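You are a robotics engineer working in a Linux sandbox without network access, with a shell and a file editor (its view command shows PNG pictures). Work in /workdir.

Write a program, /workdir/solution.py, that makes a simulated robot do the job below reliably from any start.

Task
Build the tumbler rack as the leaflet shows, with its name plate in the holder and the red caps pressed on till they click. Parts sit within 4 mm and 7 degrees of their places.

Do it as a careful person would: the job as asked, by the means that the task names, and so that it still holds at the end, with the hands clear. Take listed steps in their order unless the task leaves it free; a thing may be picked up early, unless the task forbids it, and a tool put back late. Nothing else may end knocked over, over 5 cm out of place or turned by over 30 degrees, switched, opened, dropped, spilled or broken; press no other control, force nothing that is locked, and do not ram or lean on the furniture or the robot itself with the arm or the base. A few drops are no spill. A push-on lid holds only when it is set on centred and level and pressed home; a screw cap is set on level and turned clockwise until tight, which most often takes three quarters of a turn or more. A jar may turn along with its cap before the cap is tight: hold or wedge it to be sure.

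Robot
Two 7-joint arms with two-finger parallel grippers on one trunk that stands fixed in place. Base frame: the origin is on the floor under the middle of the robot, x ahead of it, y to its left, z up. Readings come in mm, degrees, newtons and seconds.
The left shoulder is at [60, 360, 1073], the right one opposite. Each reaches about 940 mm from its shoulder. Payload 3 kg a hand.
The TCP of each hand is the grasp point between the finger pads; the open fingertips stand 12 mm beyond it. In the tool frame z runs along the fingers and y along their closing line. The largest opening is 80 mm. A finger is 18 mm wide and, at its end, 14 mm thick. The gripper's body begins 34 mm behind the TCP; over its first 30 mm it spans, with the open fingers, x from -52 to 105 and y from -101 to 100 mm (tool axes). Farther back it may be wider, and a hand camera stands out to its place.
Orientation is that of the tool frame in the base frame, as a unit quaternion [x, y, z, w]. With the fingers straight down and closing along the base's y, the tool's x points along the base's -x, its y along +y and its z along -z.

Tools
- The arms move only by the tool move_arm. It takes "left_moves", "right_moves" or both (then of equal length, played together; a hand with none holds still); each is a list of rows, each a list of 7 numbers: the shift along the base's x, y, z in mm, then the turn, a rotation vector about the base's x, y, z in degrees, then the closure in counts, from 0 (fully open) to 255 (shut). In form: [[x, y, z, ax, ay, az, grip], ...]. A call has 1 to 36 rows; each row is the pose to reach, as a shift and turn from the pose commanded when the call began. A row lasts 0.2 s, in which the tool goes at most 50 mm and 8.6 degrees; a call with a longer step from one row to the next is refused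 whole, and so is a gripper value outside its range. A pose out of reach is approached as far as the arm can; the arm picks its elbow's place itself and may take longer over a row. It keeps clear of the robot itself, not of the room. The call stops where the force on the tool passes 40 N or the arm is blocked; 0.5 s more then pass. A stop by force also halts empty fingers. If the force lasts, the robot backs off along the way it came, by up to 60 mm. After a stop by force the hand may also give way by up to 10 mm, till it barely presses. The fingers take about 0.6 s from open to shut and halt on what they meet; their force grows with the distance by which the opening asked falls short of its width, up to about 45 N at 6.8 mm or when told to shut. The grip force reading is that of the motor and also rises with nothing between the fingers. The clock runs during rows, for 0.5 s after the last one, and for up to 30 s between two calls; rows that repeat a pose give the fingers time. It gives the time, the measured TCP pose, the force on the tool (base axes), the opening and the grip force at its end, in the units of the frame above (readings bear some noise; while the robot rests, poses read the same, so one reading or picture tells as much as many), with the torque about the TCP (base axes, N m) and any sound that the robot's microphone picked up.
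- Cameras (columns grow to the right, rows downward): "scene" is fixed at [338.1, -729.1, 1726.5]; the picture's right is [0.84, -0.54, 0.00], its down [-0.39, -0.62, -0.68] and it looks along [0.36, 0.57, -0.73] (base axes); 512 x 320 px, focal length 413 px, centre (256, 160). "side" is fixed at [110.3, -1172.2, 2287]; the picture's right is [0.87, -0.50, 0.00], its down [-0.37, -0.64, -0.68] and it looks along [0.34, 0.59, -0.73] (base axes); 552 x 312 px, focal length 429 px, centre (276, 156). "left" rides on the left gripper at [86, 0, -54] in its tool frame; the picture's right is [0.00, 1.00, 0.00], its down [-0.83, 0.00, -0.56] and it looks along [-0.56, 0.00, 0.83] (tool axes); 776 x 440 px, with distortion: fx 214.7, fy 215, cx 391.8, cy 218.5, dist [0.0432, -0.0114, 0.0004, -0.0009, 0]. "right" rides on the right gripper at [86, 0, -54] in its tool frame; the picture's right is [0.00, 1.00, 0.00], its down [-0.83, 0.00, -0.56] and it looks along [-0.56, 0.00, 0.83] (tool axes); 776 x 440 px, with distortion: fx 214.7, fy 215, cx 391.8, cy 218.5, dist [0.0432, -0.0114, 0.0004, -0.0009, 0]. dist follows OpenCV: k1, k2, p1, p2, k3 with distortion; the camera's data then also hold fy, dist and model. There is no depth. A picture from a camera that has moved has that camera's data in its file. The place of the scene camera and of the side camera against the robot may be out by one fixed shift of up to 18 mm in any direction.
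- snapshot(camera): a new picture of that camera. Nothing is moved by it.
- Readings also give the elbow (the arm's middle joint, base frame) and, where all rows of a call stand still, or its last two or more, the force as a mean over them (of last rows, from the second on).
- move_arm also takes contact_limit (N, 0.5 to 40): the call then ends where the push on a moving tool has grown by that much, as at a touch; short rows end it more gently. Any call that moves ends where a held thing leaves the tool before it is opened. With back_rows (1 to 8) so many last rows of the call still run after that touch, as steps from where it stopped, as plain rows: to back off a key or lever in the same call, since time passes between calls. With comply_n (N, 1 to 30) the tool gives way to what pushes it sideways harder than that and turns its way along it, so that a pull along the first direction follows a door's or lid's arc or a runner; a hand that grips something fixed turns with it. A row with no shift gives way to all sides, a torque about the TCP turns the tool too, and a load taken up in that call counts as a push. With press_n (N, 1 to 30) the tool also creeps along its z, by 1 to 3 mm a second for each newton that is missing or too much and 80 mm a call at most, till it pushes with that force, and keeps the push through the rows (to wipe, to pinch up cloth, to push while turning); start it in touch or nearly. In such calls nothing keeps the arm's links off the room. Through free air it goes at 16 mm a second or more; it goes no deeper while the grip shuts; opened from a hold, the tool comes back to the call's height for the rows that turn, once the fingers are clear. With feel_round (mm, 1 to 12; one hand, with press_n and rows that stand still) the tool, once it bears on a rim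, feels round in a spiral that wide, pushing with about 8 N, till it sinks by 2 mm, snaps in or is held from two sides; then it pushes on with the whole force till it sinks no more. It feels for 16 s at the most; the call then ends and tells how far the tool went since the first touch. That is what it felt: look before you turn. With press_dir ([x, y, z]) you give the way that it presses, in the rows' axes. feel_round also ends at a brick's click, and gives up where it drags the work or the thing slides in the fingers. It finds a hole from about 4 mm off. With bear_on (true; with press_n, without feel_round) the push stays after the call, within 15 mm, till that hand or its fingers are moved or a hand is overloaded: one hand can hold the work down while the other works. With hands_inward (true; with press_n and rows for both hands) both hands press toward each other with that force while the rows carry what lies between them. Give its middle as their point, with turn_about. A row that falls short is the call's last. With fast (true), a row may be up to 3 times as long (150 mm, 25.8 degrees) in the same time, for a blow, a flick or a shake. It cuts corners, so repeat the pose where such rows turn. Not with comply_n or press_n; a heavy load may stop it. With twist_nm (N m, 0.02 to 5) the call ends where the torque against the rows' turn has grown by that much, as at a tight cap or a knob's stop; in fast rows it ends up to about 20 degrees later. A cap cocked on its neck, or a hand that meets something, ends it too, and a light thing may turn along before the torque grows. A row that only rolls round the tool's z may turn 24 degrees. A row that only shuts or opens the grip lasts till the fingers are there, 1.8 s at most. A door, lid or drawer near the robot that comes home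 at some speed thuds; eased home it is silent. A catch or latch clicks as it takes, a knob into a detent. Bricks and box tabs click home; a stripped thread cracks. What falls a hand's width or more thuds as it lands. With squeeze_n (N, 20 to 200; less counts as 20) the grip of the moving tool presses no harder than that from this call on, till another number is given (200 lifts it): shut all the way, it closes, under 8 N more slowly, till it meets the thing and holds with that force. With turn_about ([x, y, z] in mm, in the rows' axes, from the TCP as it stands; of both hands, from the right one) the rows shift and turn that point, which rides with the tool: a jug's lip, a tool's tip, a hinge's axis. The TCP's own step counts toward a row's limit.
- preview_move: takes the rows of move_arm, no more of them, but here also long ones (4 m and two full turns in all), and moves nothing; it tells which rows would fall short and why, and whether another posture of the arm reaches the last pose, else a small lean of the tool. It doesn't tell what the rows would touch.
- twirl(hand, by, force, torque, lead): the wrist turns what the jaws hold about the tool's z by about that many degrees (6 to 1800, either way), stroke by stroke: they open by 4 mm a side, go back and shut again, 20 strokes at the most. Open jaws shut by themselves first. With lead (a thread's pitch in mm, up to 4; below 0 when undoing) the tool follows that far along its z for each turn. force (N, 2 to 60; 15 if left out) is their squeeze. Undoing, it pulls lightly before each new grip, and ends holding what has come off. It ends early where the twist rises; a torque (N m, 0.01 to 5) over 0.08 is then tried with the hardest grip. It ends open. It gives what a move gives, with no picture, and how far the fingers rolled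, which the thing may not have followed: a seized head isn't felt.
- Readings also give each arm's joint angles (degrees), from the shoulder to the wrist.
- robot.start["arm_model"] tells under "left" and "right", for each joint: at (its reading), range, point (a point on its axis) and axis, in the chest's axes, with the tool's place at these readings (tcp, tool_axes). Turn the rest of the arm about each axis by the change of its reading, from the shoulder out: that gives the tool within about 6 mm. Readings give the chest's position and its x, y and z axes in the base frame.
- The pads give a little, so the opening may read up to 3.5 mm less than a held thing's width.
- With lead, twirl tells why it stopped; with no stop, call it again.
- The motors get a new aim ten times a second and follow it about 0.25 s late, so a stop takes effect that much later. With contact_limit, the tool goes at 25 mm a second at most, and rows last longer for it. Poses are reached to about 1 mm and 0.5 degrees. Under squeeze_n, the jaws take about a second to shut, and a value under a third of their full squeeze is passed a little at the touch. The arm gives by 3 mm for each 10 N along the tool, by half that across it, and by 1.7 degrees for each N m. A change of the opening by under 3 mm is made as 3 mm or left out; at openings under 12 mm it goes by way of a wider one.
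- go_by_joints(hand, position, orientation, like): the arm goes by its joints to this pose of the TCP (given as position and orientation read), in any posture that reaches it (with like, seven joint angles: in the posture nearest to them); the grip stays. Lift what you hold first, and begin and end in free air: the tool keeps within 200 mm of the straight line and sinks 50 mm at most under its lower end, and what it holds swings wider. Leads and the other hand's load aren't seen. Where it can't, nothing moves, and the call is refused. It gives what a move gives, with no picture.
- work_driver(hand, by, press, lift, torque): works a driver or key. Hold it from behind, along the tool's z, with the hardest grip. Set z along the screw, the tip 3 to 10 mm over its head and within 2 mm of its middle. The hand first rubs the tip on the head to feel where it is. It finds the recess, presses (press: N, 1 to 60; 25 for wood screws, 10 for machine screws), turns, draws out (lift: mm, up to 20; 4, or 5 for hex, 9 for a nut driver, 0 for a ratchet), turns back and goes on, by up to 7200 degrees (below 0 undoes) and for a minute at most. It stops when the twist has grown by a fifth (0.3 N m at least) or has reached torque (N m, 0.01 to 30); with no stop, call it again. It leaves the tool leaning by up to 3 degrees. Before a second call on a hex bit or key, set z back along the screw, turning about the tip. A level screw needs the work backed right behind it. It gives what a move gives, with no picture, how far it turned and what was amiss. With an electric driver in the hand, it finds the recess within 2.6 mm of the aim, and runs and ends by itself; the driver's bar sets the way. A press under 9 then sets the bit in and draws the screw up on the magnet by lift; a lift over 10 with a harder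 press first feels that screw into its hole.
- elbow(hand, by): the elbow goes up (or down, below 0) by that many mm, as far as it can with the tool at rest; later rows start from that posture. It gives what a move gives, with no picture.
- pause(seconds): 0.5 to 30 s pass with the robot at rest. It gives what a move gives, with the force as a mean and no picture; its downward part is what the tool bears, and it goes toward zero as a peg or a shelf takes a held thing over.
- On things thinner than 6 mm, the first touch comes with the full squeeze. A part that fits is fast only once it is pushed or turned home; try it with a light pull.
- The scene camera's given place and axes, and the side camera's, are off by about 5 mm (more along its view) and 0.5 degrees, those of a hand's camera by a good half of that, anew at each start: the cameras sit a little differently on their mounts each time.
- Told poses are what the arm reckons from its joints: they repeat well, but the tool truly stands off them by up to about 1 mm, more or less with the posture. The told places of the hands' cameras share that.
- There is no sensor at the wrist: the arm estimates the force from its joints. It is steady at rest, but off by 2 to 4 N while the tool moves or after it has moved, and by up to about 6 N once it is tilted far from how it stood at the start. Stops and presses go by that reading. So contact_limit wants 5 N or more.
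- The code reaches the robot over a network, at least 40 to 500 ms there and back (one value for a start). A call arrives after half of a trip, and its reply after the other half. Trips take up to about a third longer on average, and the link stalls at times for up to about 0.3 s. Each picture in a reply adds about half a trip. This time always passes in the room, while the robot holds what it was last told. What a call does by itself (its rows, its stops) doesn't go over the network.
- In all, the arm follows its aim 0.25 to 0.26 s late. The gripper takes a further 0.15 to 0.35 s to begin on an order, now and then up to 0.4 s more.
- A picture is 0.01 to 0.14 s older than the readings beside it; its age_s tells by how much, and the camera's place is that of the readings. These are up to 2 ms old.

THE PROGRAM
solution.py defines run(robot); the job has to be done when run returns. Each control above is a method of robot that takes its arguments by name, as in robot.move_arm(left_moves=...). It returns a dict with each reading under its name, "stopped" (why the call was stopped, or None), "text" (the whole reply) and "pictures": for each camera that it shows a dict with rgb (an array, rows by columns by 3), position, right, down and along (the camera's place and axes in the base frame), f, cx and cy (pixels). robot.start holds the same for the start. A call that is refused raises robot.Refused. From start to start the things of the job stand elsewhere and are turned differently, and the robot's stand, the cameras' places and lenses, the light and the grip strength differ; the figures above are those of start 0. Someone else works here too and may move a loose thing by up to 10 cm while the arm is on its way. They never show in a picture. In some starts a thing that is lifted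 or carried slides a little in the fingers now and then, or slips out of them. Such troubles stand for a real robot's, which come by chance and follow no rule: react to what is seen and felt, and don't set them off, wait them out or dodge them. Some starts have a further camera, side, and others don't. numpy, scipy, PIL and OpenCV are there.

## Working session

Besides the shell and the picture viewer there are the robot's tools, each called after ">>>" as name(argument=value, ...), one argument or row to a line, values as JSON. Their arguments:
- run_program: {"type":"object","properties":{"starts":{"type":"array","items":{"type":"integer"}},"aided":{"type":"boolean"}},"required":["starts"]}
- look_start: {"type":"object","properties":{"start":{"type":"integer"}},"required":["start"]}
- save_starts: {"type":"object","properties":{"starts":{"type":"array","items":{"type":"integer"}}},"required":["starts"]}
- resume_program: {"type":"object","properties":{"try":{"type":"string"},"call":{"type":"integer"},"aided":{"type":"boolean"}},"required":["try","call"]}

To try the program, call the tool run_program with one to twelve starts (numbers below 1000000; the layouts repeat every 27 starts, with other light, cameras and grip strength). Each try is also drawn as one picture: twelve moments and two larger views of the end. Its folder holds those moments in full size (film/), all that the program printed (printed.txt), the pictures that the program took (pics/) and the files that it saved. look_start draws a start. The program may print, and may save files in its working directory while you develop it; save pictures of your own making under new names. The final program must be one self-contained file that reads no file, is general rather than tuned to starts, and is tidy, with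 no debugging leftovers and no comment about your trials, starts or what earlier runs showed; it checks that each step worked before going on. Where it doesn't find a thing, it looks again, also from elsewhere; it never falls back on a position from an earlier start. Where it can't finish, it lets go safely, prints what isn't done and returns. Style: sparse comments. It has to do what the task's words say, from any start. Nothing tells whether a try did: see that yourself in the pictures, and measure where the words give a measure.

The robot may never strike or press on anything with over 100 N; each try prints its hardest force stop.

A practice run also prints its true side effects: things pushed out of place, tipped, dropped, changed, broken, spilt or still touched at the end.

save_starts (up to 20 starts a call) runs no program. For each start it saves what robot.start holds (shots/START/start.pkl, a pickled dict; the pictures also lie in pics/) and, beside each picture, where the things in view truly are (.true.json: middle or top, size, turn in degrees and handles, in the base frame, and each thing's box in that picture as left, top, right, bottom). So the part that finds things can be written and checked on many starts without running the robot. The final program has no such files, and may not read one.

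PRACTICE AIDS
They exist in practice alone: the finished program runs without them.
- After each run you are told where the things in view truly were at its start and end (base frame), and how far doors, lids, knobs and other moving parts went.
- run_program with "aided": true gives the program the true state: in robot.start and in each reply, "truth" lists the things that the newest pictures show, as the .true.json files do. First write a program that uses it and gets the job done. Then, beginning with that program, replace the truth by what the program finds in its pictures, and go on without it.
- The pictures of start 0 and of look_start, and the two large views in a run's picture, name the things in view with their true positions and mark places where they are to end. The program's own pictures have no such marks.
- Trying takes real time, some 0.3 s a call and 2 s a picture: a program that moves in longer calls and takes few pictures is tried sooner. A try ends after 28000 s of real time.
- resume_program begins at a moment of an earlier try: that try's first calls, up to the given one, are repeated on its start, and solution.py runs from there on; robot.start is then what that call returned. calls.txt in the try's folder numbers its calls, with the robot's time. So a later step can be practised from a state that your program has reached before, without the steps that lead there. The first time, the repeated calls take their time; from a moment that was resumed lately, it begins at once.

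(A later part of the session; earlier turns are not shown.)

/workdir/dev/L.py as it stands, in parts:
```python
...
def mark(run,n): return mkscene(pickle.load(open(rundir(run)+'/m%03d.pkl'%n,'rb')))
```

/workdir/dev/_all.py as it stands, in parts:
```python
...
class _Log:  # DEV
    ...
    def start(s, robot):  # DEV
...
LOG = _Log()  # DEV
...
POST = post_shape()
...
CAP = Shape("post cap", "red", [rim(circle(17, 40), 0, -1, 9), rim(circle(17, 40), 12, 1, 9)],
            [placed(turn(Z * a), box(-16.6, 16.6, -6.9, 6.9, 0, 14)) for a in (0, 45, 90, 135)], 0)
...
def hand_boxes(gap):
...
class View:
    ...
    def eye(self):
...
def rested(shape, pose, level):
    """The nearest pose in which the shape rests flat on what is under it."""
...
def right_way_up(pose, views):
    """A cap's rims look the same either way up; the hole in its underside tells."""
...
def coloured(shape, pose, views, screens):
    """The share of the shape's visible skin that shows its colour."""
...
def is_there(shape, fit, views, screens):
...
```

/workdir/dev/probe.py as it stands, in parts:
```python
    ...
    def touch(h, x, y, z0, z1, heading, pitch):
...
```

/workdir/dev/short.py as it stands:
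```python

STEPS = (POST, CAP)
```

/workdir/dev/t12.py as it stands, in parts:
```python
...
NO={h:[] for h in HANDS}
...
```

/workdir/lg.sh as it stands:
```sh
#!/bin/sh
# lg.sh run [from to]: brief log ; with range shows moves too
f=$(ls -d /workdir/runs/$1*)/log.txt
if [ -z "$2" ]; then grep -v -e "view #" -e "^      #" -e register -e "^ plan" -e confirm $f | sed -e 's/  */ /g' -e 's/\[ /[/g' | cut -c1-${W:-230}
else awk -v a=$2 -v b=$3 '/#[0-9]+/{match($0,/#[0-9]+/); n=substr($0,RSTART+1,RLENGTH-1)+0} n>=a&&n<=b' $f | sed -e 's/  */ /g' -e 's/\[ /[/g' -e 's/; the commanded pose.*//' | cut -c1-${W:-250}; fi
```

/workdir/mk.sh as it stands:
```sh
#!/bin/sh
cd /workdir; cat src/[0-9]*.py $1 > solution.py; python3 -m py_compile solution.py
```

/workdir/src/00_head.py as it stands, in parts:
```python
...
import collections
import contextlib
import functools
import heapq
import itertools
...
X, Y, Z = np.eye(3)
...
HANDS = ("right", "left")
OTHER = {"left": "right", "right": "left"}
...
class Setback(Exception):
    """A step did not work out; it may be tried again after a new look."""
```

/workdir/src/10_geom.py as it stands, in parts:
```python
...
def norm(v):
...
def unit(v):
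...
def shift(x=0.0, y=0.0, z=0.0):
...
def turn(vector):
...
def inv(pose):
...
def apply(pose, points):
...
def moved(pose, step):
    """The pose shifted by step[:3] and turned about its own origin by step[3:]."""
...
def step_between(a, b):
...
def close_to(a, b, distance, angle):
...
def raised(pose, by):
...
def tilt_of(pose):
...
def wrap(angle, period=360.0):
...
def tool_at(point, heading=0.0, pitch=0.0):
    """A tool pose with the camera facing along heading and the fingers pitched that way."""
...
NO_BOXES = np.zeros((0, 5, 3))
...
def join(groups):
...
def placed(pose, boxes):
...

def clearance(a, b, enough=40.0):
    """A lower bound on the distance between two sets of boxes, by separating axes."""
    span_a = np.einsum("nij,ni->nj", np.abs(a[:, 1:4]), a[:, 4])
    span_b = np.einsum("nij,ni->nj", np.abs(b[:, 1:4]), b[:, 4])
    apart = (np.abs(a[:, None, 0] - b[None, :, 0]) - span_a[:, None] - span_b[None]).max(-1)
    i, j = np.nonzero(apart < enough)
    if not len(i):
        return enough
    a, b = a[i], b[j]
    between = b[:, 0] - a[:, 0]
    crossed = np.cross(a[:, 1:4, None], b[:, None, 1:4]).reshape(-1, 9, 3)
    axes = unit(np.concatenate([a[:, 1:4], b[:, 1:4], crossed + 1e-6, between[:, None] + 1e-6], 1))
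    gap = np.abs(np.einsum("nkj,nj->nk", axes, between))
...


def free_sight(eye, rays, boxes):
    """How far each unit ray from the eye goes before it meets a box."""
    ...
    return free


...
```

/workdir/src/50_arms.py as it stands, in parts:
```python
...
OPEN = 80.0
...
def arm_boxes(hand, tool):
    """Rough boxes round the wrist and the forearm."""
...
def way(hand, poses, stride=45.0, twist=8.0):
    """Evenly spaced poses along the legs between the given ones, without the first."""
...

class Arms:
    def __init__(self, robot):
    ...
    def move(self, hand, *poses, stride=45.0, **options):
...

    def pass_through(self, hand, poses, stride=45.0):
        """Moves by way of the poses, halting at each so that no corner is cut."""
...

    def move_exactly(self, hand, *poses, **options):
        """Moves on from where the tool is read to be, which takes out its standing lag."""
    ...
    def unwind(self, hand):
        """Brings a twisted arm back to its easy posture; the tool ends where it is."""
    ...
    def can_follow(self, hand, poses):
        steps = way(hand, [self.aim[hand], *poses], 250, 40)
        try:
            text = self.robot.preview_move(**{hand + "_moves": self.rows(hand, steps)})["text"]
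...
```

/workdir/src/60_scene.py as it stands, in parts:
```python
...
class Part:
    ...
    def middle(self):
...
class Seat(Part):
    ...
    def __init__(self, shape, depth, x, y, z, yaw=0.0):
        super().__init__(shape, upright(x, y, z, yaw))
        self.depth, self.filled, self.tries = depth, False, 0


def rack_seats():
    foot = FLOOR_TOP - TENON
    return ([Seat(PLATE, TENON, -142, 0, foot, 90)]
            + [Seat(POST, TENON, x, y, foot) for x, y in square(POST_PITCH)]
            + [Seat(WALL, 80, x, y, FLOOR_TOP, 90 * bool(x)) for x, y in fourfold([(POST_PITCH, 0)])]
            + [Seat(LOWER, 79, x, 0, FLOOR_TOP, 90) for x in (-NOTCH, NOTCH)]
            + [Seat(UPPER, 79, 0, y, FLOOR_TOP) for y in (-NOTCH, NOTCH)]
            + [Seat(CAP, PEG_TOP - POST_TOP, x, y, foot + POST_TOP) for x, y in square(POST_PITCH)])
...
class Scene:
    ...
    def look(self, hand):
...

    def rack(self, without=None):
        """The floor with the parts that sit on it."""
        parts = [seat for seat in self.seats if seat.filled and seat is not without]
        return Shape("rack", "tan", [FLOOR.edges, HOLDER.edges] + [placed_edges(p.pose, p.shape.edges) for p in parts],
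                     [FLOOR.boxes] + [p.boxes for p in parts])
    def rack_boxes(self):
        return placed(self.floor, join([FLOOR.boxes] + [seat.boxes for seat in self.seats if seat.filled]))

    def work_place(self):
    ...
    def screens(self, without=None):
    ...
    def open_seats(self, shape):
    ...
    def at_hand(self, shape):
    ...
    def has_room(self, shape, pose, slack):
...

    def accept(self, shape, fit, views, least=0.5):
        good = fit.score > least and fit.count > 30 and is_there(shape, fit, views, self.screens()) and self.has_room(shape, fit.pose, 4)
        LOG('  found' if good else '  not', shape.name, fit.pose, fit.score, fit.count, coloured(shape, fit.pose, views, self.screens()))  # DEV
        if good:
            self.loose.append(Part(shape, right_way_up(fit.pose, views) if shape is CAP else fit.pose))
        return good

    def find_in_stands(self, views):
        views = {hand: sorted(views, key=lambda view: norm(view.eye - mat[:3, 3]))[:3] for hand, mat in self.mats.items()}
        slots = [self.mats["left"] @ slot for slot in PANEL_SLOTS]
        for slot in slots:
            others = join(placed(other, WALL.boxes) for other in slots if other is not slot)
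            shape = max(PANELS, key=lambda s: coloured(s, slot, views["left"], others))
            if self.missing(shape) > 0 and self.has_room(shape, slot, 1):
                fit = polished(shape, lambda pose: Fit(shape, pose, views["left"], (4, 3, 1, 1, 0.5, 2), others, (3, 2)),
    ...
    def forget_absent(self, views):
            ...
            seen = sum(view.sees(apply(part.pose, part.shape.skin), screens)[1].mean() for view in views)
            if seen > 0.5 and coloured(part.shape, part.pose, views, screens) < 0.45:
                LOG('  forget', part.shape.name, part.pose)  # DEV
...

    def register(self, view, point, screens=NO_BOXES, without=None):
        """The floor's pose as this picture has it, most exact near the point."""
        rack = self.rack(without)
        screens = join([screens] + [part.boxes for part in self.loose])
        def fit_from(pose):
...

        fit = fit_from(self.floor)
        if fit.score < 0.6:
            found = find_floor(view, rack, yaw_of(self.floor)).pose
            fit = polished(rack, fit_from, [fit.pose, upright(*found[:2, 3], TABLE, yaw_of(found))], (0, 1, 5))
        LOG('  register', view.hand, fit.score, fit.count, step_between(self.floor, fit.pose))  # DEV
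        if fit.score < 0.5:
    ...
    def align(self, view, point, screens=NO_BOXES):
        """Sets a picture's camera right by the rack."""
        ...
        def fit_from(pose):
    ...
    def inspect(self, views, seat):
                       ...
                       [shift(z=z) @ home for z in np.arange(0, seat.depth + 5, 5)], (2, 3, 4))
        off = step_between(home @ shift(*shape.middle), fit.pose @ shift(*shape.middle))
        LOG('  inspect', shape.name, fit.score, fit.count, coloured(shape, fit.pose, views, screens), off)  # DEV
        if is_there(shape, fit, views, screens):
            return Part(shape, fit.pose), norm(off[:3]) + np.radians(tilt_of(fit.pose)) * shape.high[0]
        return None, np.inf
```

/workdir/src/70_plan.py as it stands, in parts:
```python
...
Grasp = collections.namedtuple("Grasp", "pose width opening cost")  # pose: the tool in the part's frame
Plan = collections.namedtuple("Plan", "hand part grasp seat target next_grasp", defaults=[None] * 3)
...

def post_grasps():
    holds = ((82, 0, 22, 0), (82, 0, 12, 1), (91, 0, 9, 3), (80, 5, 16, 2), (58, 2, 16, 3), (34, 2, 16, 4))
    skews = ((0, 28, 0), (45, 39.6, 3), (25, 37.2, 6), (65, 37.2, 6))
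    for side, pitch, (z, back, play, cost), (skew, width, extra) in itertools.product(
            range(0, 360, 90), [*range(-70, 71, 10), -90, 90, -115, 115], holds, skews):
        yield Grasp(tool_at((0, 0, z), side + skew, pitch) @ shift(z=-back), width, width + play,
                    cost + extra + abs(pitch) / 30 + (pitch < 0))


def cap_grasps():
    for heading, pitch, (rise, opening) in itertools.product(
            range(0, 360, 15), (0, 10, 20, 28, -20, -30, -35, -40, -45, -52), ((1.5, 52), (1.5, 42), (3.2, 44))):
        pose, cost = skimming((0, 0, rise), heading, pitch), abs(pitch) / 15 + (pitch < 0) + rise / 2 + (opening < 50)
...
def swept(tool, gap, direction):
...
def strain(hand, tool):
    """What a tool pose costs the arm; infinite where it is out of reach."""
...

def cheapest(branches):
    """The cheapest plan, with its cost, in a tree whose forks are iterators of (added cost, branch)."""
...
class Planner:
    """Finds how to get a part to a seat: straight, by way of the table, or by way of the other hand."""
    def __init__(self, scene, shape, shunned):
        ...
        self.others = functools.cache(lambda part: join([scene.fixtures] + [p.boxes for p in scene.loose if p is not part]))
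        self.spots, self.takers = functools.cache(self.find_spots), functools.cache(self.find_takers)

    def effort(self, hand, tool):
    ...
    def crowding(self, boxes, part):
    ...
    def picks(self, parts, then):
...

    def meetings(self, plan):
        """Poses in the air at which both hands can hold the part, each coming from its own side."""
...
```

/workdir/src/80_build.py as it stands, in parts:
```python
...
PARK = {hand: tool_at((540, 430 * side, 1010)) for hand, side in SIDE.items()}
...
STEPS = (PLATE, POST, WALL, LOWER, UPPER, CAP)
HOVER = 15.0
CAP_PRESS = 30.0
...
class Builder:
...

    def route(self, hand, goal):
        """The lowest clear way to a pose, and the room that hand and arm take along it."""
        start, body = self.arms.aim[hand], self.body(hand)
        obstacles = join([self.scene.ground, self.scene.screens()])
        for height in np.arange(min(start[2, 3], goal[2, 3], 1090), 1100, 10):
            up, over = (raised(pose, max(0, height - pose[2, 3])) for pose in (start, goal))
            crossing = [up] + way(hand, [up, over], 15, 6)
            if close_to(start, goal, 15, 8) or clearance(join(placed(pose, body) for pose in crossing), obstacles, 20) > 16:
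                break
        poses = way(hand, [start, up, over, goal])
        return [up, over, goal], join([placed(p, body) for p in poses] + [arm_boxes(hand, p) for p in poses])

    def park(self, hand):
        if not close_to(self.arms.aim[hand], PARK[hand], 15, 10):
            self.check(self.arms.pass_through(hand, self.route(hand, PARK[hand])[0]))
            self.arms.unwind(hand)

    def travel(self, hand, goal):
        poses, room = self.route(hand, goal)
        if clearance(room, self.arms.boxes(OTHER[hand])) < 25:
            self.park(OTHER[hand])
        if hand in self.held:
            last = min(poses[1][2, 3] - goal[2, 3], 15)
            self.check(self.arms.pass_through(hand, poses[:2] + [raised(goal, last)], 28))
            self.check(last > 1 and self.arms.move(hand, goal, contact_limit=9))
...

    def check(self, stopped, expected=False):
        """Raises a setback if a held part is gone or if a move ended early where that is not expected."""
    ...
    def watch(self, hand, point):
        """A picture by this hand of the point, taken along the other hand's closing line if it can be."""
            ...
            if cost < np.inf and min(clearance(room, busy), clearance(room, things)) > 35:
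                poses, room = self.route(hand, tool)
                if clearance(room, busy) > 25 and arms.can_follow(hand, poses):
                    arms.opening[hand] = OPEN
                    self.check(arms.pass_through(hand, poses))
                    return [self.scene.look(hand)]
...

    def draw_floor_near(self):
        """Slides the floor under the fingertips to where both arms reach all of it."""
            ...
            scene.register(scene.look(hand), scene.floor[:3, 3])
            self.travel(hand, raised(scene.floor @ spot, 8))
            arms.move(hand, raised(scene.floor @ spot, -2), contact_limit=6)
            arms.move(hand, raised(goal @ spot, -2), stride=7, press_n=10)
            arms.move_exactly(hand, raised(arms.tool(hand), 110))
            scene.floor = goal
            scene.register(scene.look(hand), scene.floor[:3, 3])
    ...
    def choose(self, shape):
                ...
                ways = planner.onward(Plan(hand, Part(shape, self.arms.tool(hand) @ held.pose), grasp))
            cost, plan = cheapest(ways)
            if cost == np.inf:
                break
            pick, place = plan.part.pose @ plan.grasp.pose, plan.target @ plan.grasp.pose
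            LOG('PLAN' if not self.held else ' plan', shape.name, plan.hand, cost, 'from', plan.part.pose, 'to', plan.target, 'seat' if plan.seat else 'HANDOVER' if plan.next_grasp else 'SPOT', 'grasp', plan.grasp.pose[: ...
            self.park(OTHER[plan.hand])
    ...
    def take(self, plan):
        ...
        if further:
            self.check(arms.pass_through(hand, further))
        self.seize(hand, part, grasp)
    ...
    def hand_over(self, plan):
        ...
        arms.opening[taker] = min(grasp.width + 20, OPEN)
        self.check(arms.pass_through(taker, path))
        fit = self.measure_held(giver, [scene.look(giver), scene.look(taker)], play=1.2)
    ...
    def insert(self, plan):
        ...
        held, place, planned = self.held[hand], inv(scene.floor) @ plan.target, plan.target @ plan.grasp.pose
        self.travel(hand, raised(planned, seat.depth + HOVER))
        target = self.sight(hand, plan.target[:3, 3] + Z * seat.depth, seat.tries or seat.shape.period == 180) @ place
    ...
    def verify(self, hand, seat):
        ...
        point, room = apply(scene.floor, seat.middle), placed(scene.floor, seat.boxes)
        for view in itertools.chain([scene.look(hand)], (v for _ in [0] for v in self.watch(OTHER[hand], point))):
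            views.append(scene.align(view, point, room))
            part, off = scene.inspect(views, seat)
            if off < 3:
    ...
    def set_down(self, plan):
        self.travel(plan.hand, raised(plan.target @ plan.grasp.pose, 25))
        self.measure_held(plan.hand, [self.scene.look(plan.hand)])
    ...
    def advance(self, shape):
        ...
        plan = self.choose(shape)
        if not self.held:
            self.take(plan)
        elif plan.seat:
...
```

View /workdir/v/a.png

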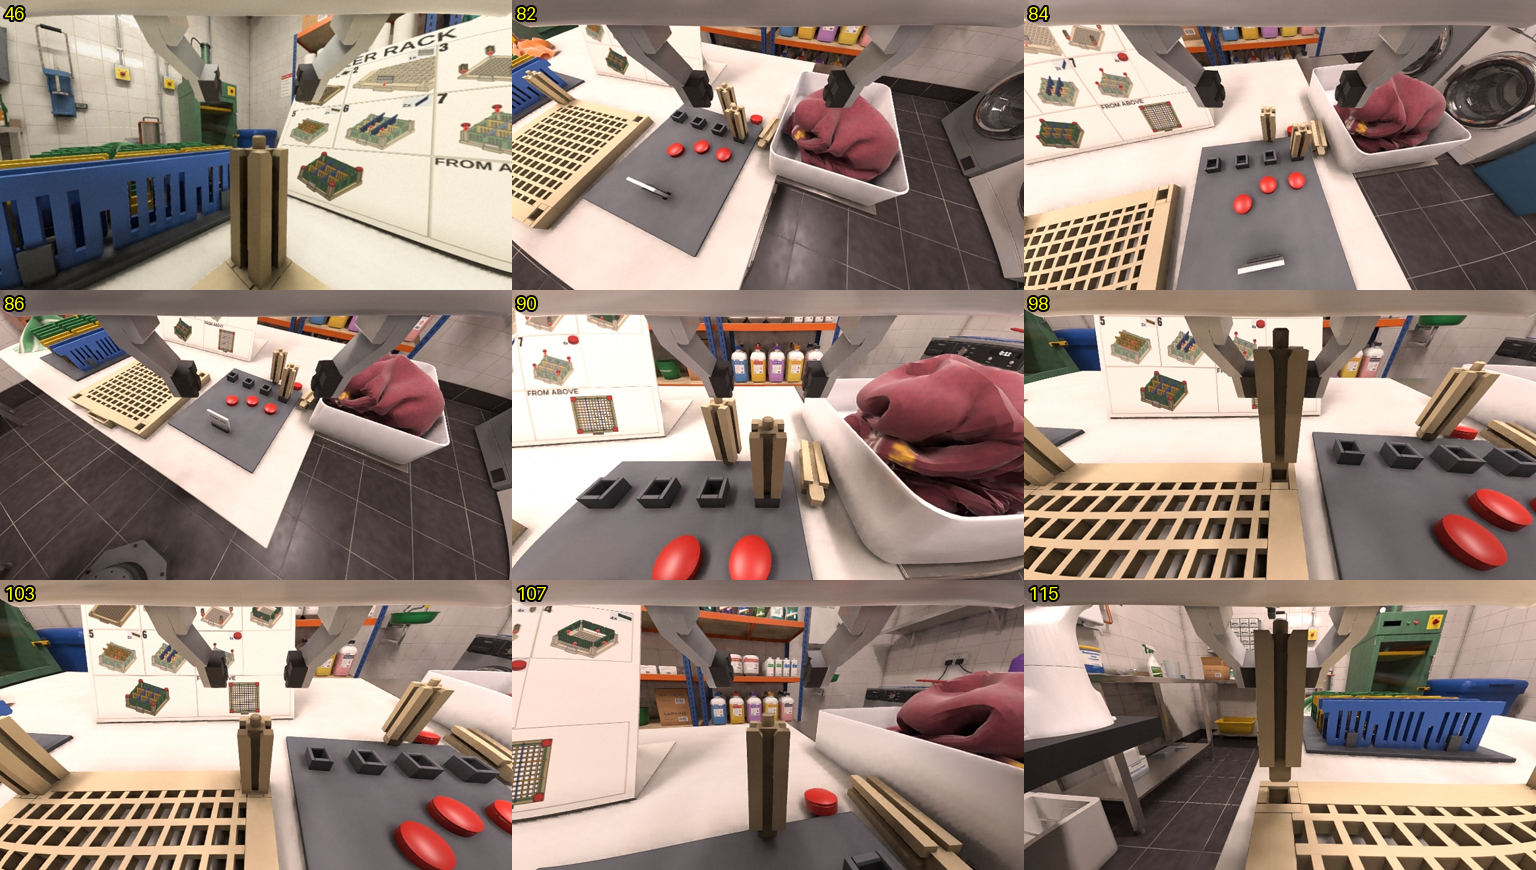

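```bash
cd /workdir && python3 - <<'E'
p='/workdir/src/10_geom.py'; s=open(p).read()
a=s.index('def clearance('); b=s.index('def free_sight')
s=s[:a]+'''def clearances(a, b, enough=40.0):
    """For each box of a, a lower bound on its distance from the boxes of b, by separating axes."""
    span_a = np.einsum("nij,ni->nj", np.abs(a[:, 1:4]), a[:, 4])
    span_b = np.einsum("nij,ni->nj", np.abs(b[:, 1:4]), b[:, 4])
    apart = (np.abs(a[:, None, 0] - b[None, :, 0]) - span_a[:, None] - span_b[None]).max(-1)
    least = np.full(len(a), float(enough))
    i, j = np.nonzero(apart < enough)
    if len(i):
        a, b = a[i], b[j]
        between = b[:, 0] - a[:, 0]
        crossed = np.cross(a[:, 1:4, None], b[:, None, 1:4]).reshape(-1, 9, 3)
        axes = unit(np.concatenate([a[:, 1:4], b[:, 1:4], crossed + 1e-6, between[:, None] + 1e-6], 1))
        gap = np.abs(np.einsum("nkj,nj->nk", axes, between))
        for one in (a, b):
            gap -= np.einsum("nki,ni->nk", np.abs(axes @ one[:, 1:4].transpose(0, 2, 1)), one[:, 4])
        np.minimum.at(least, i, np.maximum(gap.max(1), apart[i, j]))
    return least


def clearance(a, b, enough=40.0):
    return clearances(a, b, enough).min()


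'''+s[b:]
open(p,'w').write(s)

p='/workdir/src/50_arms.py'; s=open(p).read()
a=s.index('    def pass_through'); b=s.index('    def move_exactly')
s=s[:a]+s[b:]
s=s.replace('''class Arms:''','''def halting(hand, poses, stride=45.0):
    """Like way, with a halt at each pose so that no corner is cut."""
    legs = [way(hand, leg, stride) for leg in zip(poses, poses[1:]) if not close_to(*leg, 0.5, 0.5)]
    return [pose for leg in legs for pose in leg + leg[-1:]]


class Arms:''')
s=s.replace('''        steps = way(hand, [self.aim[hand], *poses], 250, 40)
''','''        steps = way(hand, [self.aim[hand], *poses], 250, 40)
''')
open(p,'w').write(s)

p='/workdir/src/60_scene.py'; s=open(p).read()
a=s.index('    def accept('); b=s.index('    def find_in_stands')
s=s[:a]+'''    def accept(self, shape, fit, views, least=0.5):
        """Notes a fitted part as loose or as sitting in a seat, if the fit is to be believed."""
        part = Part(shape, right_way_up(fit.pose, views) if shape is CAP else fit.pose)
        seats = [seat for seat in self.open_seats(shape) if seat.holds(inv(self.floor) @ part.pose)]
        good = (fit.score > least and fit.count > 30 and is_there(shape, fit, views, self.screens())
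                and bool(seats or self.has_room(shape, fit.pose, 4)))
        LOG('  found' if good else '  not', shape.name, part.pose, fit.score, fit.count, coloured(shape, fit.pose, views, self.screens()), len(seats))  # DEV
        if good and seats and shape is not CAP and seats[0].misfit(inv(self.floor) @ part.pose) < 3:
            seats[0].filled = True
        elif good:
            self.loose.append(part)
        return good

'''+s[b:]
s=s.replace('''        self.depth, self.filled, self.tries = depth, False, 0
''','''        self.depth, self.filled, self.tries = depth, False, 0

    def misfit(self, pose):
        return norm(apply(pose, self.shape.middle) - self.middle) + np.radians(tilt_of(pose)) * self.shape.high[0] / 2

    def holds(self, pose):
        """Whether a part so posed is at least partly in this seat."""
        off = pose[:3, 3] - self.pose[:3, 3]
        return norm(off[:2]) < 8 and -4 < off[2] < self.depth and tilt_of(pose) < 20
''')
s=s.replace('coloured(part.shape, part.pose, views, screens) < 0.45','coloured(part.shape, part.pose, views, screens) < 0.25')
s=s.replace('''        fit = fit_from(self.floor)
        if fit.score < 0.6:''','''        fit = fit_from(self.floor)
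        if fit.count < 25:
            LOG('  register blind')  # DEV
            return self.floor
        if fit.score < 0.6:''')
s=s.replace('''            return Part(shape, fit.pose), norm(off[:3]) + np.radians(tilt_of(fit.pose)) * shape.high[0]''','''            return Part(shape, fit.pose), seat.misfit(inv(self.floor) @ fit.pose)''')
s=s.replace('''        off = step_between(home @ shift(*shape.middle), fit.pose @ shift(*shape.middle))
''','''        off = step_between(home @ shift(*shape.middle), fit.pose @ shift(*shape.middle))  # DEV
''')
s=s.replace('''    def register(self, view, point, screens=NO_BOXES, without=None):''','''    def register(self, view, point, screens=NO_BOXES):''').replace('rack = self.rack(without)','rack = self.rack()')
s=s.replace('''    def rack(self, without=None):''','''    def rack(self):''').replace('if seat.filled and seat is not without]\n        return Shape','if seat.filled]\n        return Shape')
open(p,'w').write(s)

p='/workdir/src/70_plan.py'; s=open(p).read()
a=s.index('def post_grasps'); b=s.index('def cap_grasps')
s=s[:a]+'''def post_grasps():
    holds = ((82, 0, 22, 0), (82, 0, 12, 1), (91, 0, 9, 3), (80, 5, 16, 2), (58, 2, 16, 3), (28, 3, 14, 4))
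    skews = ((0, 28, 0), (45, 39.6, 3), (25, 37.2, 6), (65, 37.2, 6))
    for side, pitch in itertools.product(range(0, 360, 90), [*range(-70, 71, 10), *wrap(np.arange(90, 271, 20))]):
        for (z, back, play, cost), (skew, width, extra) in itertools.product(holds, skews):
            yield Grasp(tool_at((0, 0, z), side + skew, pitch) @ shift(z=-back), width, width + play,
                        cost + extra + min(abs(pitch), 90) / 30 + (pitch < 0))
        if abs(pitch) > 80:
            yield Grasp(tool_at((0, 0, 4), side, pitch) @ shift(z=-3), 16, 30, 10)


'''+s[b:]
s=s.replace('''def cheapest(branches):''','''def fingertip_at(point, heading, pitch, roll):
    """A tool pose whose shut fingertips touch the point from above."""
    tool = tool_at(point, heading, pitch) @ turn(X * roll)
    return tool @ shift(*np.sign(tool[2, :3].round(2)) * (9, 12, 12.3))


def route(hand, start, goal, body, things, laden):
    """Rows that lead over the things to a goal; a load is kept low, if need be by a way round."""
    def over(vias):
        poses = np.array([start] + way(hand, [start, *vias, goal], 12, 5))
        lowest = np.full(len(poses), min(start[2, 3], goal[2, 3])) if laden else poses[:, 2, 3].copy()
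        poses[:, 2, 3], heights = 0, lowest.copy()
        boxes = np.array([placed(pose, body) for pose in poses])
        blocked = np.arange(len(poses))
        while len(blocked) and heights.max() < 1100:
            lifted = boxes[blocked]
            lifted[:, :, 0, 2] += heights[blocked, None]
            blocked = blocked[clearances(join(lifted), things, margin).reshape(len(blocked), -1).min(1) < margin]
            heights[blocked] += 8
        heights[[0, -1]] = np.maximum(heights[[0, -1]], (start[2, 3], goal[2, 3]))
        apart = abs(np.subtract.outer(*[np.arange(len(poses))] * 2))
        poses[:, 2, 3] = (heights - 20 * np.maximum(apart - 2, 0)).max(1)
        strained = vias and max(strain(hand, pose) for pose in poses) == np.inf
        return np.inf if strained else (poses[:, 2, 3] - lowest + 40).sum(), list(poses)

    stride, margin = (28, 14) if laden else (45, 22)
    if close_to(start, goal, 15, 8):
        return way(hand, [start, goal])
    halfway = way(hand, [start, goal], 5, 2)
    halfway = halfway[len(halfway) // 2]
    detours = [[moved(halfway, np.r_[x - halfway[0, 3], y, 0])] for x in (640, 720, 800) for y in (-90, 0, 90)]
    poses = min(map(over, [[]] + detours * laden), key=lambda option: option[0])[1]
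    rows = poses[:1]
    for pose, following in zip(poses[1:], poses[2:]):
        if not close_to(rows[-1], following, stride, 8):
            rows.append(pose)
    return halting(hand, [start, poses[0]], stride) + rows[1:] + poses[-1:] * 2 + way(hand, [poses[-1], goal], stride)


def cheapest(branches):''')
s=s.replace('''    def meetings(self, plan):''','''    def find_pushers(self, part):
        """The ways to set shut fingertips on a part, best first."""
        length = np.eye(3)[self.shape.size.argmax()] * self.shape.size.max()
        leans = [(pitch, 0) for pitch in (0, -20, 20, -40, 40, -55)] + [(0, roll) for roll in (-15, 15, -28, 28)]
        pushers = []
        for share in (0,) if self.shape is CAP else (0, -0.25, 0.25):
            above = apply(part.pose, self.shape.middle + share * length) + 300 * Z
            point = above - Z * free_sight(above, -Z[None], part.boxes)
            for hand, heading, lean in itertools.product(HANDS, range(0, 360, 15), leans):
                tool = fingertip_at(point, heading, *lean)
                cost = self.effort(hand, tool) + 4 * abs(share) + norm(lean) / 20
                if cost < np.inf and self.crowding(swept(tool, 0, Z), part) < np.inf:
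                    pushers.append((cost, hand, tool))
        return sorted(pushers, key=lambda pusher: pusher[0])

    def shoves(self, parts):
        """Plans that drag a part under the fingertips to where it can be taken."""
        def slide(part, step):
            shares = np.linspace(0, 1, int(norm(step) / 12) + 2)
            things = join([self.solid, self.others(part)])
            path = join(placed(moved(part.pose, step * share), self.shape.boxes) for share in shares)
            if (clearances(things, path, 0) < clearances(things, part.boxes, 0) - 1.5).any():
                return
            target = moved(part.pose, step)
            flat = rested(self.shape, target, self.scene.level)
            target = flat if clearance(placed(flat, self.shape.boxes), things) > -2 else target
            for cost, hand, tool in self.pushers(part)[:150]:
                if strain(hand, moved(tool, step)) < np.inf and self.crowding(
                        join(placed(moved(tool, step * share), hand_boxes(0)) for share in shares), part) < np.inf:
                    yield cost, prospects(Plan(hand, part, Grasp(inv(part.pose) @ tool, 0, 0, 0), target=moved(part.pose, step)), target)
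                    return

        def prospects(plan, target):
            scene = copy.copy(self.scene)
            scene.loose = [part for part in scene.loose if part is not plan.part]
            after, part = Planner(scene, self.shape, self.shunned), Part(self.shape, target)
            cost = cheapest(after.picks([part], after.onward))[0]
            yield min(cost / 8, 10 + abs(part.middle[0] - 680) / 10), plan

        for part, heading, distance in itertools.product(parts, range(0, 360, 15), (30, 60, 100, 150, 200)):
            step = turn(Z * heading)[:3, 0] * distance
            if (apply(inv(self.scene.corner), part.middle + step)[:2] > 35).all() and (part.middle + step)[0] < 900:
                yield distance / 50, slide(part, step)

    def meetings(self, plan):''')
s=s.replace('''        self.spots, self.takers = functools.cache(self.find_spots), functools.cache(self.find_takers)''','''        self.spots, self.takers, self.pushers = map(functools.cache, (self.find_spots, self.find_takers, self.find_pushers))''')
open(p,'w').write(s)
p='src/00_head.py'; s=open(p).read()
s=s.replace('import contextlib\n','import contextlib\nimport copy\n'); open(p,'w').write(s)

p='/workdir/src/80_build.py'; s=open(p).read()
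a=s.index('    def route('); b=s.index('    def check(')
s=s[:a]+'''    def route(self, hand, goal):
        """The rows to a pose, and the room that hand and arm take along them."""
        body = self.body(hand)
        rows = route(hand, self.arms.aim[hand], goal, body, join([self.scene.ground, self.scene.screens()]), hand in self.held)
        return rows, join([placed(pose, body) for pose in rows] + [arm_boxes(hand, pose) for pose in rows])

    def park(self, hand):
        if not close_to(self.arms.aim[hand], PARK[hand], 15, 10):
            self.check(self.arms.play({hand: self.route(hand, PARK[hand])[0]}))
            self.arms.unwind(hand)

    def travel(self, hand, goal, felt=0):
        """Goes to a pose; the last felt millimetres down to it are gone by touch."""
        rows, room = self.route(hand, raised(goal, felt))
        if clearance(room, self.arms.boxes(OTHER[hand])) < 25:
            self.park(OTHER[hand])
        self.check(self.arms.play({hand: rows}))
        if not close_to(self.arms.tool(hand), rows[-1], 5, 3):
            self.shunned[hand].append(goal)
            raise Setback(f"the {hand} arm fell short")
        if felt:
            self.check(self.arms.move(hand, goal, contact_limit=9))

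'''+s[b:]
s=s.replace('''                poses, room = self.route(hand, tool)
                if clearance(room, busy) > 25 and arms.can_follow(hand, poses):
                    arms.opening[hand] = OPEN
                    self.check(arms.pass_through(hand, poses))''','''                rows, room = self.route(hand, tool)
                if clearance(room, busy) > 25 and arms.can_follow(hand, [tool]):
                    arms.opening[hand] = OPEN
                    self.check(arms.play({hand: rows}))''')
s=s.replace('self.check(arms.pass_through(hand, further))','self.check(arms.play({hand: halting(hand, [arms.aim[hand], *further])}))')
s=s.replace('self.check(arms.pass_through(taker, path))','self.check(arms.play({taker: halting(taker, [arms.aim[taker], *path])}))')
s=s.replace('self.travel(hand, raised(planned, seat.depth + HOVER))','self.travel(hand, raised(planned, seat.depth + HOVER), felt=10)')
s=s.replace('self.travel(plan.hand, raised(plan.target @ plan.grasp.pose, 25))','self.travel(plan.hand, raised(plan.target @ plan.grasp.pose, 25))')
s=s.replace('HOVER = 15.0','HOVER = 12.0')
s=s.replace('''            cost, plan = cheapest(ways)
            if cost == np.inf:
                break''','''            cost, plan = cheapest(ways)
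            if not plan and not self.held:
                cost, plan = cheapest(planner.shoves(self.scene.at_hand(shape)))
            if not plan:
                break''')
s=s.replace("'HANDOVER' if plan.next_grasp else 'SPOT'","'HANDOVER' if plan.next_grasp else 'SPOT' if plan.grasp.width else 'SHOVE'")
s=s.replace('''        if not self.held:
            self.take(plan)''','''        if not plan.grasp.width:
            self.shove(plan)
        elif not self.held:
            self.take(plan)''')
a=s.index('            arms.move(hand, raised(scene.floor @ spot, -2), contact_limit=6)'); b=s.index('            scene.floor = goal')
s=s[:a].replace('            self.travel(hand, raised(scene.floor @ spot, 8))\n','')+'''            self.drag(hand, scene.floor @ spot, goal @ spot, 10)
'''+s[b:]
s=s.replace('''    def draw_floor_near(self):''','''    def drag(self, hand, start, end, force):
        """Sets the fingertips on a thing and draws it along, a little too far as the arm gives."""
        arms = self.arms
        self.travel(hand, raised(start, 10))
        arms.move(hand, raised(start, -4), contact_limit=6)
        lead = 5 * unit(step_between(start, end)[:3]) + Z * (arms.aim[hand][2, 3] - start[2, 3])
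        arms.move(hand, moved(end, lead), stride=7, press_n=force, press_dir=[0, 0, -1])
        arms.move_exactly(hand, raised(arms.tool(hand), 110))

    def shove(self, plan):
        self.arms.opening[plan.hand] = 0
        self.drag(plan.hand, plan.part.pose @ plan.grasp.pose, plan.target @ plan.grasp.pose, 7)
        self.shunned[plan.hand].append(plan.part.pose @ plan.grasp.pose)
        self.scene.loose.remove(plan.part)
        self.last_seen = apply(plan.target, plan.part.shape.middle)

    def draw_floor_near(self):''')
s=s.replace('''        for view in itertools.chain([scene.look(hand)], (v for _ in [0] for v in self.watch(OTHER[hand], point))):
            views.append(scene.align(view, point, room))
''','''        for look in (lambda: [scene.look(hand)], lambda: self.watch(OTHER[hand], point)):
            views += [scene.align(view, point, room) for view in look()]
''')
open(p,'w').write(s)
E
cat > dev/t25.py <<'E'
from L import *
from t12 import NO
sc=mark('018_start19',120)
t=time.time(); P=Planner(sc,POST,NO); print(cheapest(P.picks(sc.at_hand(POST),P.onward))[0],time.time()-t)
c,p=cheapest(P.shoves(sc.at_hand(POST))); print(c,time.time()-t, len(P.pushers(sc.at_hand(POST)[0])))
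if p: print(p.hand,p.part.middle,apply(p.target,POST.middle),p.part.pose@p.grasp.pose)
sc=mark('018_start19',67); P=Planner(sc,POST,NO); c,p=cheapest(P.picks(sc.at_hand(POST),P.onward)); sc.loose.remove(p.part)
t=time.time()
body=join([hand_boxes(28),placed(inv(p.grasp.pose),POST.boxes)])
R=route('right',raised(p.part.pose@p.grasp.pose,28),raised(p.target@p.grasp.pose,40),body,join([sc.ground,sc.screens()]),True)
print(time.time()-t,np.array([r[:3,3] for r in R]).round().T, max(norm(step_between(a,b)[:3]) for a,b in zip(R,R[1:])),max(norm(step_between(a,b)[3:]) for a,b in zip(R,R[1:])))
R=route('right',PARK['right'],raised(p.part.pose@p.grasp.pose,55),hand_boxes(50),join([sc.ground,sc.screens(),p.part.boxes]),False)
print(time.time()-t,np.array([r[:3,3] for r in R]).round().T)
E
cd dev; python3 t25.py
```

```text
inf 0.3247654438018799
21.08931782884082 1.600968360900879 3
right [ 916.22 -398.97  754.29] [ 716.22 -398.97  754.29] [[  -0.71   -0.62    0.33  893.26]
 [  -0.71    0.62   -0.33 -397.89]
 [  -0.     -0.47   -0.88  784.78]
 [   0.      0.      0.      1.  ]]
0.10823369026184082 [[ 828.  809.  789.  769.  750.  730.  720.  725.  734.  744.  754.  763.  773.  783.  792.  802.  807.  816.  826.  831.  831.  831.]
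 [-374. -363. -351. -339. -327. -315. -309. -299. -277. -256. -234. -213. -191. -170. -148. -127. -116.  -94.  -73.  -62.  -62.  -62.]
 [ 850.  850.  850.  850.  850.  850.  854.  874.  874.  874.  866.  866.  866.  866.  858.  850.  866.  866.  868.  868.  868.  868.]] 24.868807222068373 5.685124865535331
0.1183774471282959 [[ 561.  583.  604.  625.  646.  668.  689.  710.  731.  753.  774.  795.  816.  838.  848.  848.  848.]
 [-427. -424. -421. -418. -415. -412. -409. -406. -403. -400. -397. -394. -391. -388. -386. -386. -386.]
 [1010. 1001.  992.  983.  973.  964.  955.  946.  937.  928.  918.  909.  900.  891.  886.  886.  877.]]
```

```bash
cd /workdir && sed -i 's/way(hand, \[start, \*vias, goal\], 12, 5)/way(hand, [start, *vias, goal], 9, 2.6)/; s/heights - 20 \* np.maximum(apart - 2, 0)/heights - 15 * np.maximum(apart - 3, 0)/' src/70_plan.py && cat > dev/t25.py <<'E'
from L import *
from t12 import NO
sc=mark('018_start19',120)
P=Planner(sc,POST,NO); q=sc.at_hand(POST)[0]; print([(c,T[:3,2]) for c,h,T in P.pushers(q)], q.pose)
for d in (100,150,200):
    r=Part(POST,shift(-d)@q.pose); sc.loose=[p for p in sc.loose if p.shape is not POST]+[r]
    t=time.time(); P=Planner(sc,POST,NO); c,p=cheapest(P.picks([r],P.onward)); print(d,c,time.time()-t, p and (p.hand,p.grasp.pose[:3,2:].T,p.seat is not None,p.next_grasp is not None, (p.target@p.grasp.pose)[:3,2:].T))
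E
cd dev; python3 t25.py
```

```text
[(np.float64(3.467045446122882), array([ 0.33, -0.33, -0.88])), (np.float64(4.5379609078374035), array([ 0.23, -0.41, -0.88])), (np.float64(5.706515284681846), array([ 0.23, -0.41, -0.88]))] [[  -0.17    0.      0.99  863.48]
 [  -0.99    0.     -0.17 -389.98]
 [  -0.     -1.      0.    754.28]
 [   0.      0.      0.      1.  ]]
100 inf 0.3634648323059082 None
150 inf 0.14157557487487793 None
200 inf 0.51513671875 None
```

```bash
cd /workdir && python3 - <<'E'
p='/workdir/src/70_plan.py'; s=open(p).read()
s=s.replace('''(80, 5, 16, 2), (58, 2, 16, 3), (28, 3, 14, 4))
    skews = ((0, 28, 0), (45, 39.6, 3), (25, 37.2, 6), (65, 37.2, 6))''','''(80, 5, 16, 2), (78, 11, 10, 4),
             (58, 4, 16, 3), (58, 11, 10, 4), (30, 4, 16, 4), (34, 11, 10, 5))  # height, set back, play, cost
    skews = ((0, 28, 0), (45, 39.6, 3), (25, 37.2, 6), (65, 37.2, 6))  # heading, width, cost''')
open(p,'w').write(s)
E
cd dev; python3 t25.py
```

```text
[(np.float64(3.467045446122882), array([ 0.33, -0.33, -0.88])), (np.float64(4.5379609078374035), array([ 0.23, -0.41, -0.88])), (np.float64(5.706515284681846), array([ 0.23, -0.41, -0.88]))] [[  -0.17    0.      0.99  863.48]
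 [  -0.99    0.     -0.17 -389.98]
 [  -0.     -1.      0.    754.28]
 [   0.      0.      0.      1.  ]]
100 22.77589046830318 0.9337930679321289 ('right', array([[  0.  ,   0.94,   0.34],
       [ -0.  , -10.34,  30.24]]), False, True, array([[  -0.21,    0.79,   -0.58],
       [ 693.64, -175.73,  946.71]]))
150 20.54708646612185 0.599489688873291 ('right', array([[  0.  ,   0.94,   0.34],
       [ -0.  , -10.34,  54.24]]), False, True, array([[   0.  ,    0.81,   -0.59],
       [ 680.  , -159.63,  959.  ]]))
200 10.541494787396568 0.37636280059814453 ('right', array([[  0.  ,   0.94,  -0.34],
       [ -0.  , -10.34,  61.76]]), True, False, array([[  0.94,   0.06,  -0.34],
       [582.51, -80.58, 807.76]]))
```

```bash
cd /workdir && ./mk.sh dev/short.py; cp runs/018_start19/m120.pkl resume.pkl
```

```text
(no output)
```

>>> resume_program(
  try="018_start19",
  call=120,
)

```text
start 19: the program ran to its end; ended at 476 s after 151 calls; force stops 0; side effects: none; picture: runs/019_start19/film.png
truly, at the start (base frame, mm): rack floor middle [776.0, 87.0, 752.0], turned -79.0 degrees; corner post middle [932.0, -281.0, 801.0], turned -13.0 degrees; corner post middle [849.0, -386.0, 793.0], turned 75.0 degrees; corner post middle [837.0, -204.0, 801.0], turned 173.0 degrees; corner post middle [876.0, -335.0, 803.0], turned -91.0 degrees; rack wall middle [769.0, 513.0, 788.0], turned -1.0 degrees; rack wall middle [768.0, 482.0, 788.0], turned -1.0 degrees; rack wall middle [768.0, 451.0, 788.0], turned -1.0 degrees; rack wall middle [768.0, 420.0, 788.0], turned -1.0 degrees; lower divider middle [767.0, 389.0, 787.0], turned -1.0 degrees; upper divider middle [767.0, 327.0, 787.0], turned -1.0 degrees; lower divider middle [767.0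, 358.0, 787.0], turned -1.0 degrees; upper divider middle [767.0, 296.0, 787.0], turned -1.0 degrees; name plate middle [698.0, -238.0, 773.0], turned -91.0 degrees; post cap middle [929.0, -365.0, 755.0], turned -71.0 degrees; post cap middle [788.0, -209.0, 755.0], turned -91.0 degrees
truly, at the end (base frame, mm): rack floor middle [698.0, 46.0, 752.0], turned -86.0 degrees; corner post middle [579.0, 156.0, 800.0], turned 94.0 degrees; corner post middle [595.0, -79.0, 800.0], turned -177.0 degrees; corner post middle [814.0, 172.0, 800.0], turned -176.0 degrees; corner post middle [831.0, -63.0, 800.0], turned -87.0 degrees; rack wall middle [769.0, 513.0, 788.0], turned -1.0 degrees; rack wall middle [768.0, 482.0, 788.0], turned -1.0 degrees; rack wall middle [768.0, 451.0, 788.0], turned -1.0 degrees; rack wall middle [768.0, 420.0, 788.0], turned -1.0 degrees; lower divider middle [767.0, 389.0, 787.0], turned -1.0 degrees; upper divider middle [767.0, 327.0, 787.0], turned -1.0 degrees; lower divider middle [767.0, 358.0, 787.0], turned -1.0 degrees; upper divider middle [767.0, 296.0, 787.0], turned -1.0 degrees; name plate middle [698.0, -238.0, 773.0], turned -91.0 degrees; post cap middle [951.0, -346.0, 752.0], turned -74.0 degrees; post cap middle [814.0, 172.0, 852.0], turned -87.0 degrees
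Setback: the right arm fell short.
Setback: no way is found to bring a post cap to its place.
Setback: no way is found to bring a post cap to its place.
Setback: no way is found to bring a post cap to its place.
Setback: no way is found to bring a post cap to its place.
Not done: name plate, rack wall, rack wall, rack wall, rack wall, lower divider, lower divider, upper divider, upper divider, post cap
```

```bash
cd /workdir; W=300 ./lg.sh 019
```

```text
MARK 0 274 s real
PLAN corner post right 8.31 from [863.5 -390. 754.3] yaw -99.7 tilt 90.0 to [763.5 -390. 754.3] yaw -99.7 tilt 90.0 SHOVE grasp [2.8 -30.5 30.7] (0, 0) [-20. -20. 0. 45.] [-20. -20. 0. 45.] 25.04 122.98
MARK 6 348 s real
 found corner post [759.2 -389.5 754.2] yaw 80.3 tilt 90.0 0.72 467 0.83 0
PLAN corner post right 22.77 from [759.2 -389.5 754.2] yaw 80.3 tilt 90.0 to [711.1 -188.1 923.5] yaw -150.0 tilt 60.3 HANDOVER grasp [0. 10.3 30.2] (28, 38) [-3. -20. 0. 170.] [53. 14. -0. -50.] 125.00 128.08
 preview 10 right hand would fall short: row 7, 8, 9, 10 (row 7: joint 2, 7 at its end (1 is at the shoulder); short by 8.0 mm and 76.0 degrees; another posture of the arm reaches the last pose)
 preview 10 right hand would fall short: row 6, 7, 8, 9, 10 (row 6: joint 7 at its end (1 is at the shoulder); short by 8.0 mm and 70.0 degrees; another posture of the arm reaches the last pose)
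 preview 9 right hand would fall short: row 6, 7, 8, 9 (row 6: joint 7 at its end (1 is at the shoulder); short by 10.0 mm and 79.0 degrees; another posture of the arm reaches the last pose)
 preview 9 right hand would fall short: row 6, 7, 8, 9 (row 6: joint 7 at its end (1 is at the shoulder); short by 13.0 mm and 80.0 degrees; another posture of the arm reaches the last pose)
 preview 10 right hand would fall short: row 7, 8, 9, 10 (row 7: joint 2, 7 at its end (1 is at the shoulder); short by 9.0 mm and 74.0 degrees; another posture of the arm reaches the last pose)
 preview 10 right hand would fall short: row 6, 7 (row 6: joint 5, 6 at its end (1 is at the shoulder); short by 2.0 mm and 3.0 degrees; another posture of the arm reaches the last pose)
 preview 10 right hand would fall short: row 6, 7, 8, 9, 10 (row 6: joint 5, 6 at its end (1 is at the shoulder); short by 2.0 mm and 13.0 degrees; another posture of the arm reaches the last pose)
 preview 10 right hand would fall short: row 6, 7, 8, 9, 10 (row 6: joint 7 at its end (1 is at the shoulder); short by 10.0 mm and 72.0 degrees; another posture of the arm reaches the last pose)
SETBACK the right arm fell short
 held 0.71 [71.2] 72 [-0.1 0.4 -0.1 0.1 -0.8 -0.2] [0.4 0.3 0.4 0.7 0.7 0.3] [0. 0.1 0.1]
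 held 0.80 [76.3 81.9] 200 [0.4 -0.4 -0. -0.2 0.1 -0.2] [0.9 0.5 0.9 0.4 0.3 0.2] [0.7 -0.1 0.2 -0.5 0.2 -0.1]
 unwound right [-3.5, -6.2, -4.6, 135.4, -0.8, 50.9, -7.4]
 held 0.85 [85.4] 104 [0.2 -0. -0.7 -0.1 0.2 -0. ] [0.5 0.3 0.4 0.2 0.3 0.6] [-0. -0. 0.]
 lowered [-0.3 0.2 0.3 -0.1 -0. -0.5]
 inspect corner post 0.85 122 0.75 [-0. -0. 0.1 -0.3 -0.2 -0.6]
MARK 56 561 s real
 found post cap [947.8 -345.6 746.3] yaw 2.1 tilt 13.0 0.78 77 0.89 0
PLAN post cap right 9.49 from [787.8 -209.1 748.5] yaw 0.0 tilt 0.0 to [704.7 46.8 764. ] yaw 4.0 tilt 0.0 SPOT grasp [0. 0. 13.8] (34, 52) [0. -0. 0. -15.] [-0. -0. 0. -11.] 55.93 39.30
 held 0.86 [85.9] 24 [0.5 0.6 -0.7 0.1 -1.1 -0.7] [2.1 0.3 2.4 0.7 2.2 0.8] [0. 0.1 -0. ]
 lowered [1. -0.3 0.3 0.3 -0.4 0.3]
MARK 78 726 s real
PLAN post cap left 2.11 from [704.7 46.8 764. ] yaw 4.0 tilt 0.0 to [814.2 172.6 844. ] yaw 4.0 tilt 0.0 seat grasp [0. 0. 13.8] (34, 52) [-0. -0. 0. -71.] [-0. -0. 0. -71.] 84.41 30.09
 held 0.96 [95.8] 24 [1.1 -0.1 -2.1 -0. -3.4 0.7] [1.9 0.3 2.2 0.7 2. 0.8] [-0. -0. 0.]
 lowered [0.5 -0.4 4. 0.2 -0.2 -0.1]
 pressed [1.5 -1.3 2.2 -0.4 -0.2 -0.1] False
 inspect post cap 0.88 30 1.00 [-0. -0.7 0.4 0.1 -0.1 0. ]
MARK 97 783 s real
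PLAN post cap right 3.59 from [815.9 -260.7 748.4] yaw -8.9 tilt 0.1 to [830.5 -62.2 844. ] yaw -11.0 tilt 0.0 seat grasp [0. 0. 16.2] (34, 52) [12. -16. 0. 36.] [11. -17. 0. 34.] 87.08 43.50
 held 0.94 [94.2] 28 [-1.1 0.3 1.1 6.1 0.7 16.1] [1.6 0.4 2. 0.7 2.5 0.8] [-0. 0.1 0. ]
 held 0.86 [79.9 91.7] 51 [0.6 0.2 -1.3 -5.9 -2. -16.2] [0.6 0.4 0.5 0.7 1.1 0.8] [0. 0. 0.1 -0.1 0.1 -0.1]
 held 0.82 [72.4 89.5] 50 [-0.2 -0.1 0.1 -0. 0. -0.1] [0.6 0.4 0.5 0.7 1.2 0.8] [0. -0. 0.1 -0.1 0.1 -0.1]
 lowered [1. 0.2 1.4 -0. 0. -0. ]
 pressed [3.9 1.4 -1.2 0.5 -0.9 0.1] False
 inspect post cap 0.85 29 1.00 [0.2 -0. 0.3 0.6 -0.5 0. ]
MARK 131 876 s real
PLAN post cap right 2.22 from [814.6 -319.6 748.5] yaw -7.6 tilt 0.0 to [578.3 156.4 844. ] yaw -11.0 tilt 0.0 seat grasp [0. 0. 13.8] (34, 52) [-0. -0. 0. 142.] [0. 0. -0. 139.] 43.68 75.58
 held 0.88 [87.8] 26 [0.1 0.6 0.1 0.1 -1.2 -0. ] [2. 0.3 2.2 0.7 2.1 0.8] [-0.1 -0.1 -0. ]
 lowered [0.7 1.1 1.3 0.2 -0. 0.2]
 pressed [1. 1.6 -1.6 0.1 -0.3 -0.1] False
 inspect post cap 0.93 30 1.00 [0.1 -0.1 0.4 1.1 1.4 -0. ]
MARK 150 934 s real
SETBACK no way is found to bring a post cap to its place
MARK 150 936 s real
SETBACK no way is found to bring a post cap to its place
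MARK 150 938 s real
SETBACK no way is found to bring a post cap to its place
MARK 150 940 s real
SETBACK no way is found to bring a post cap to its place
```

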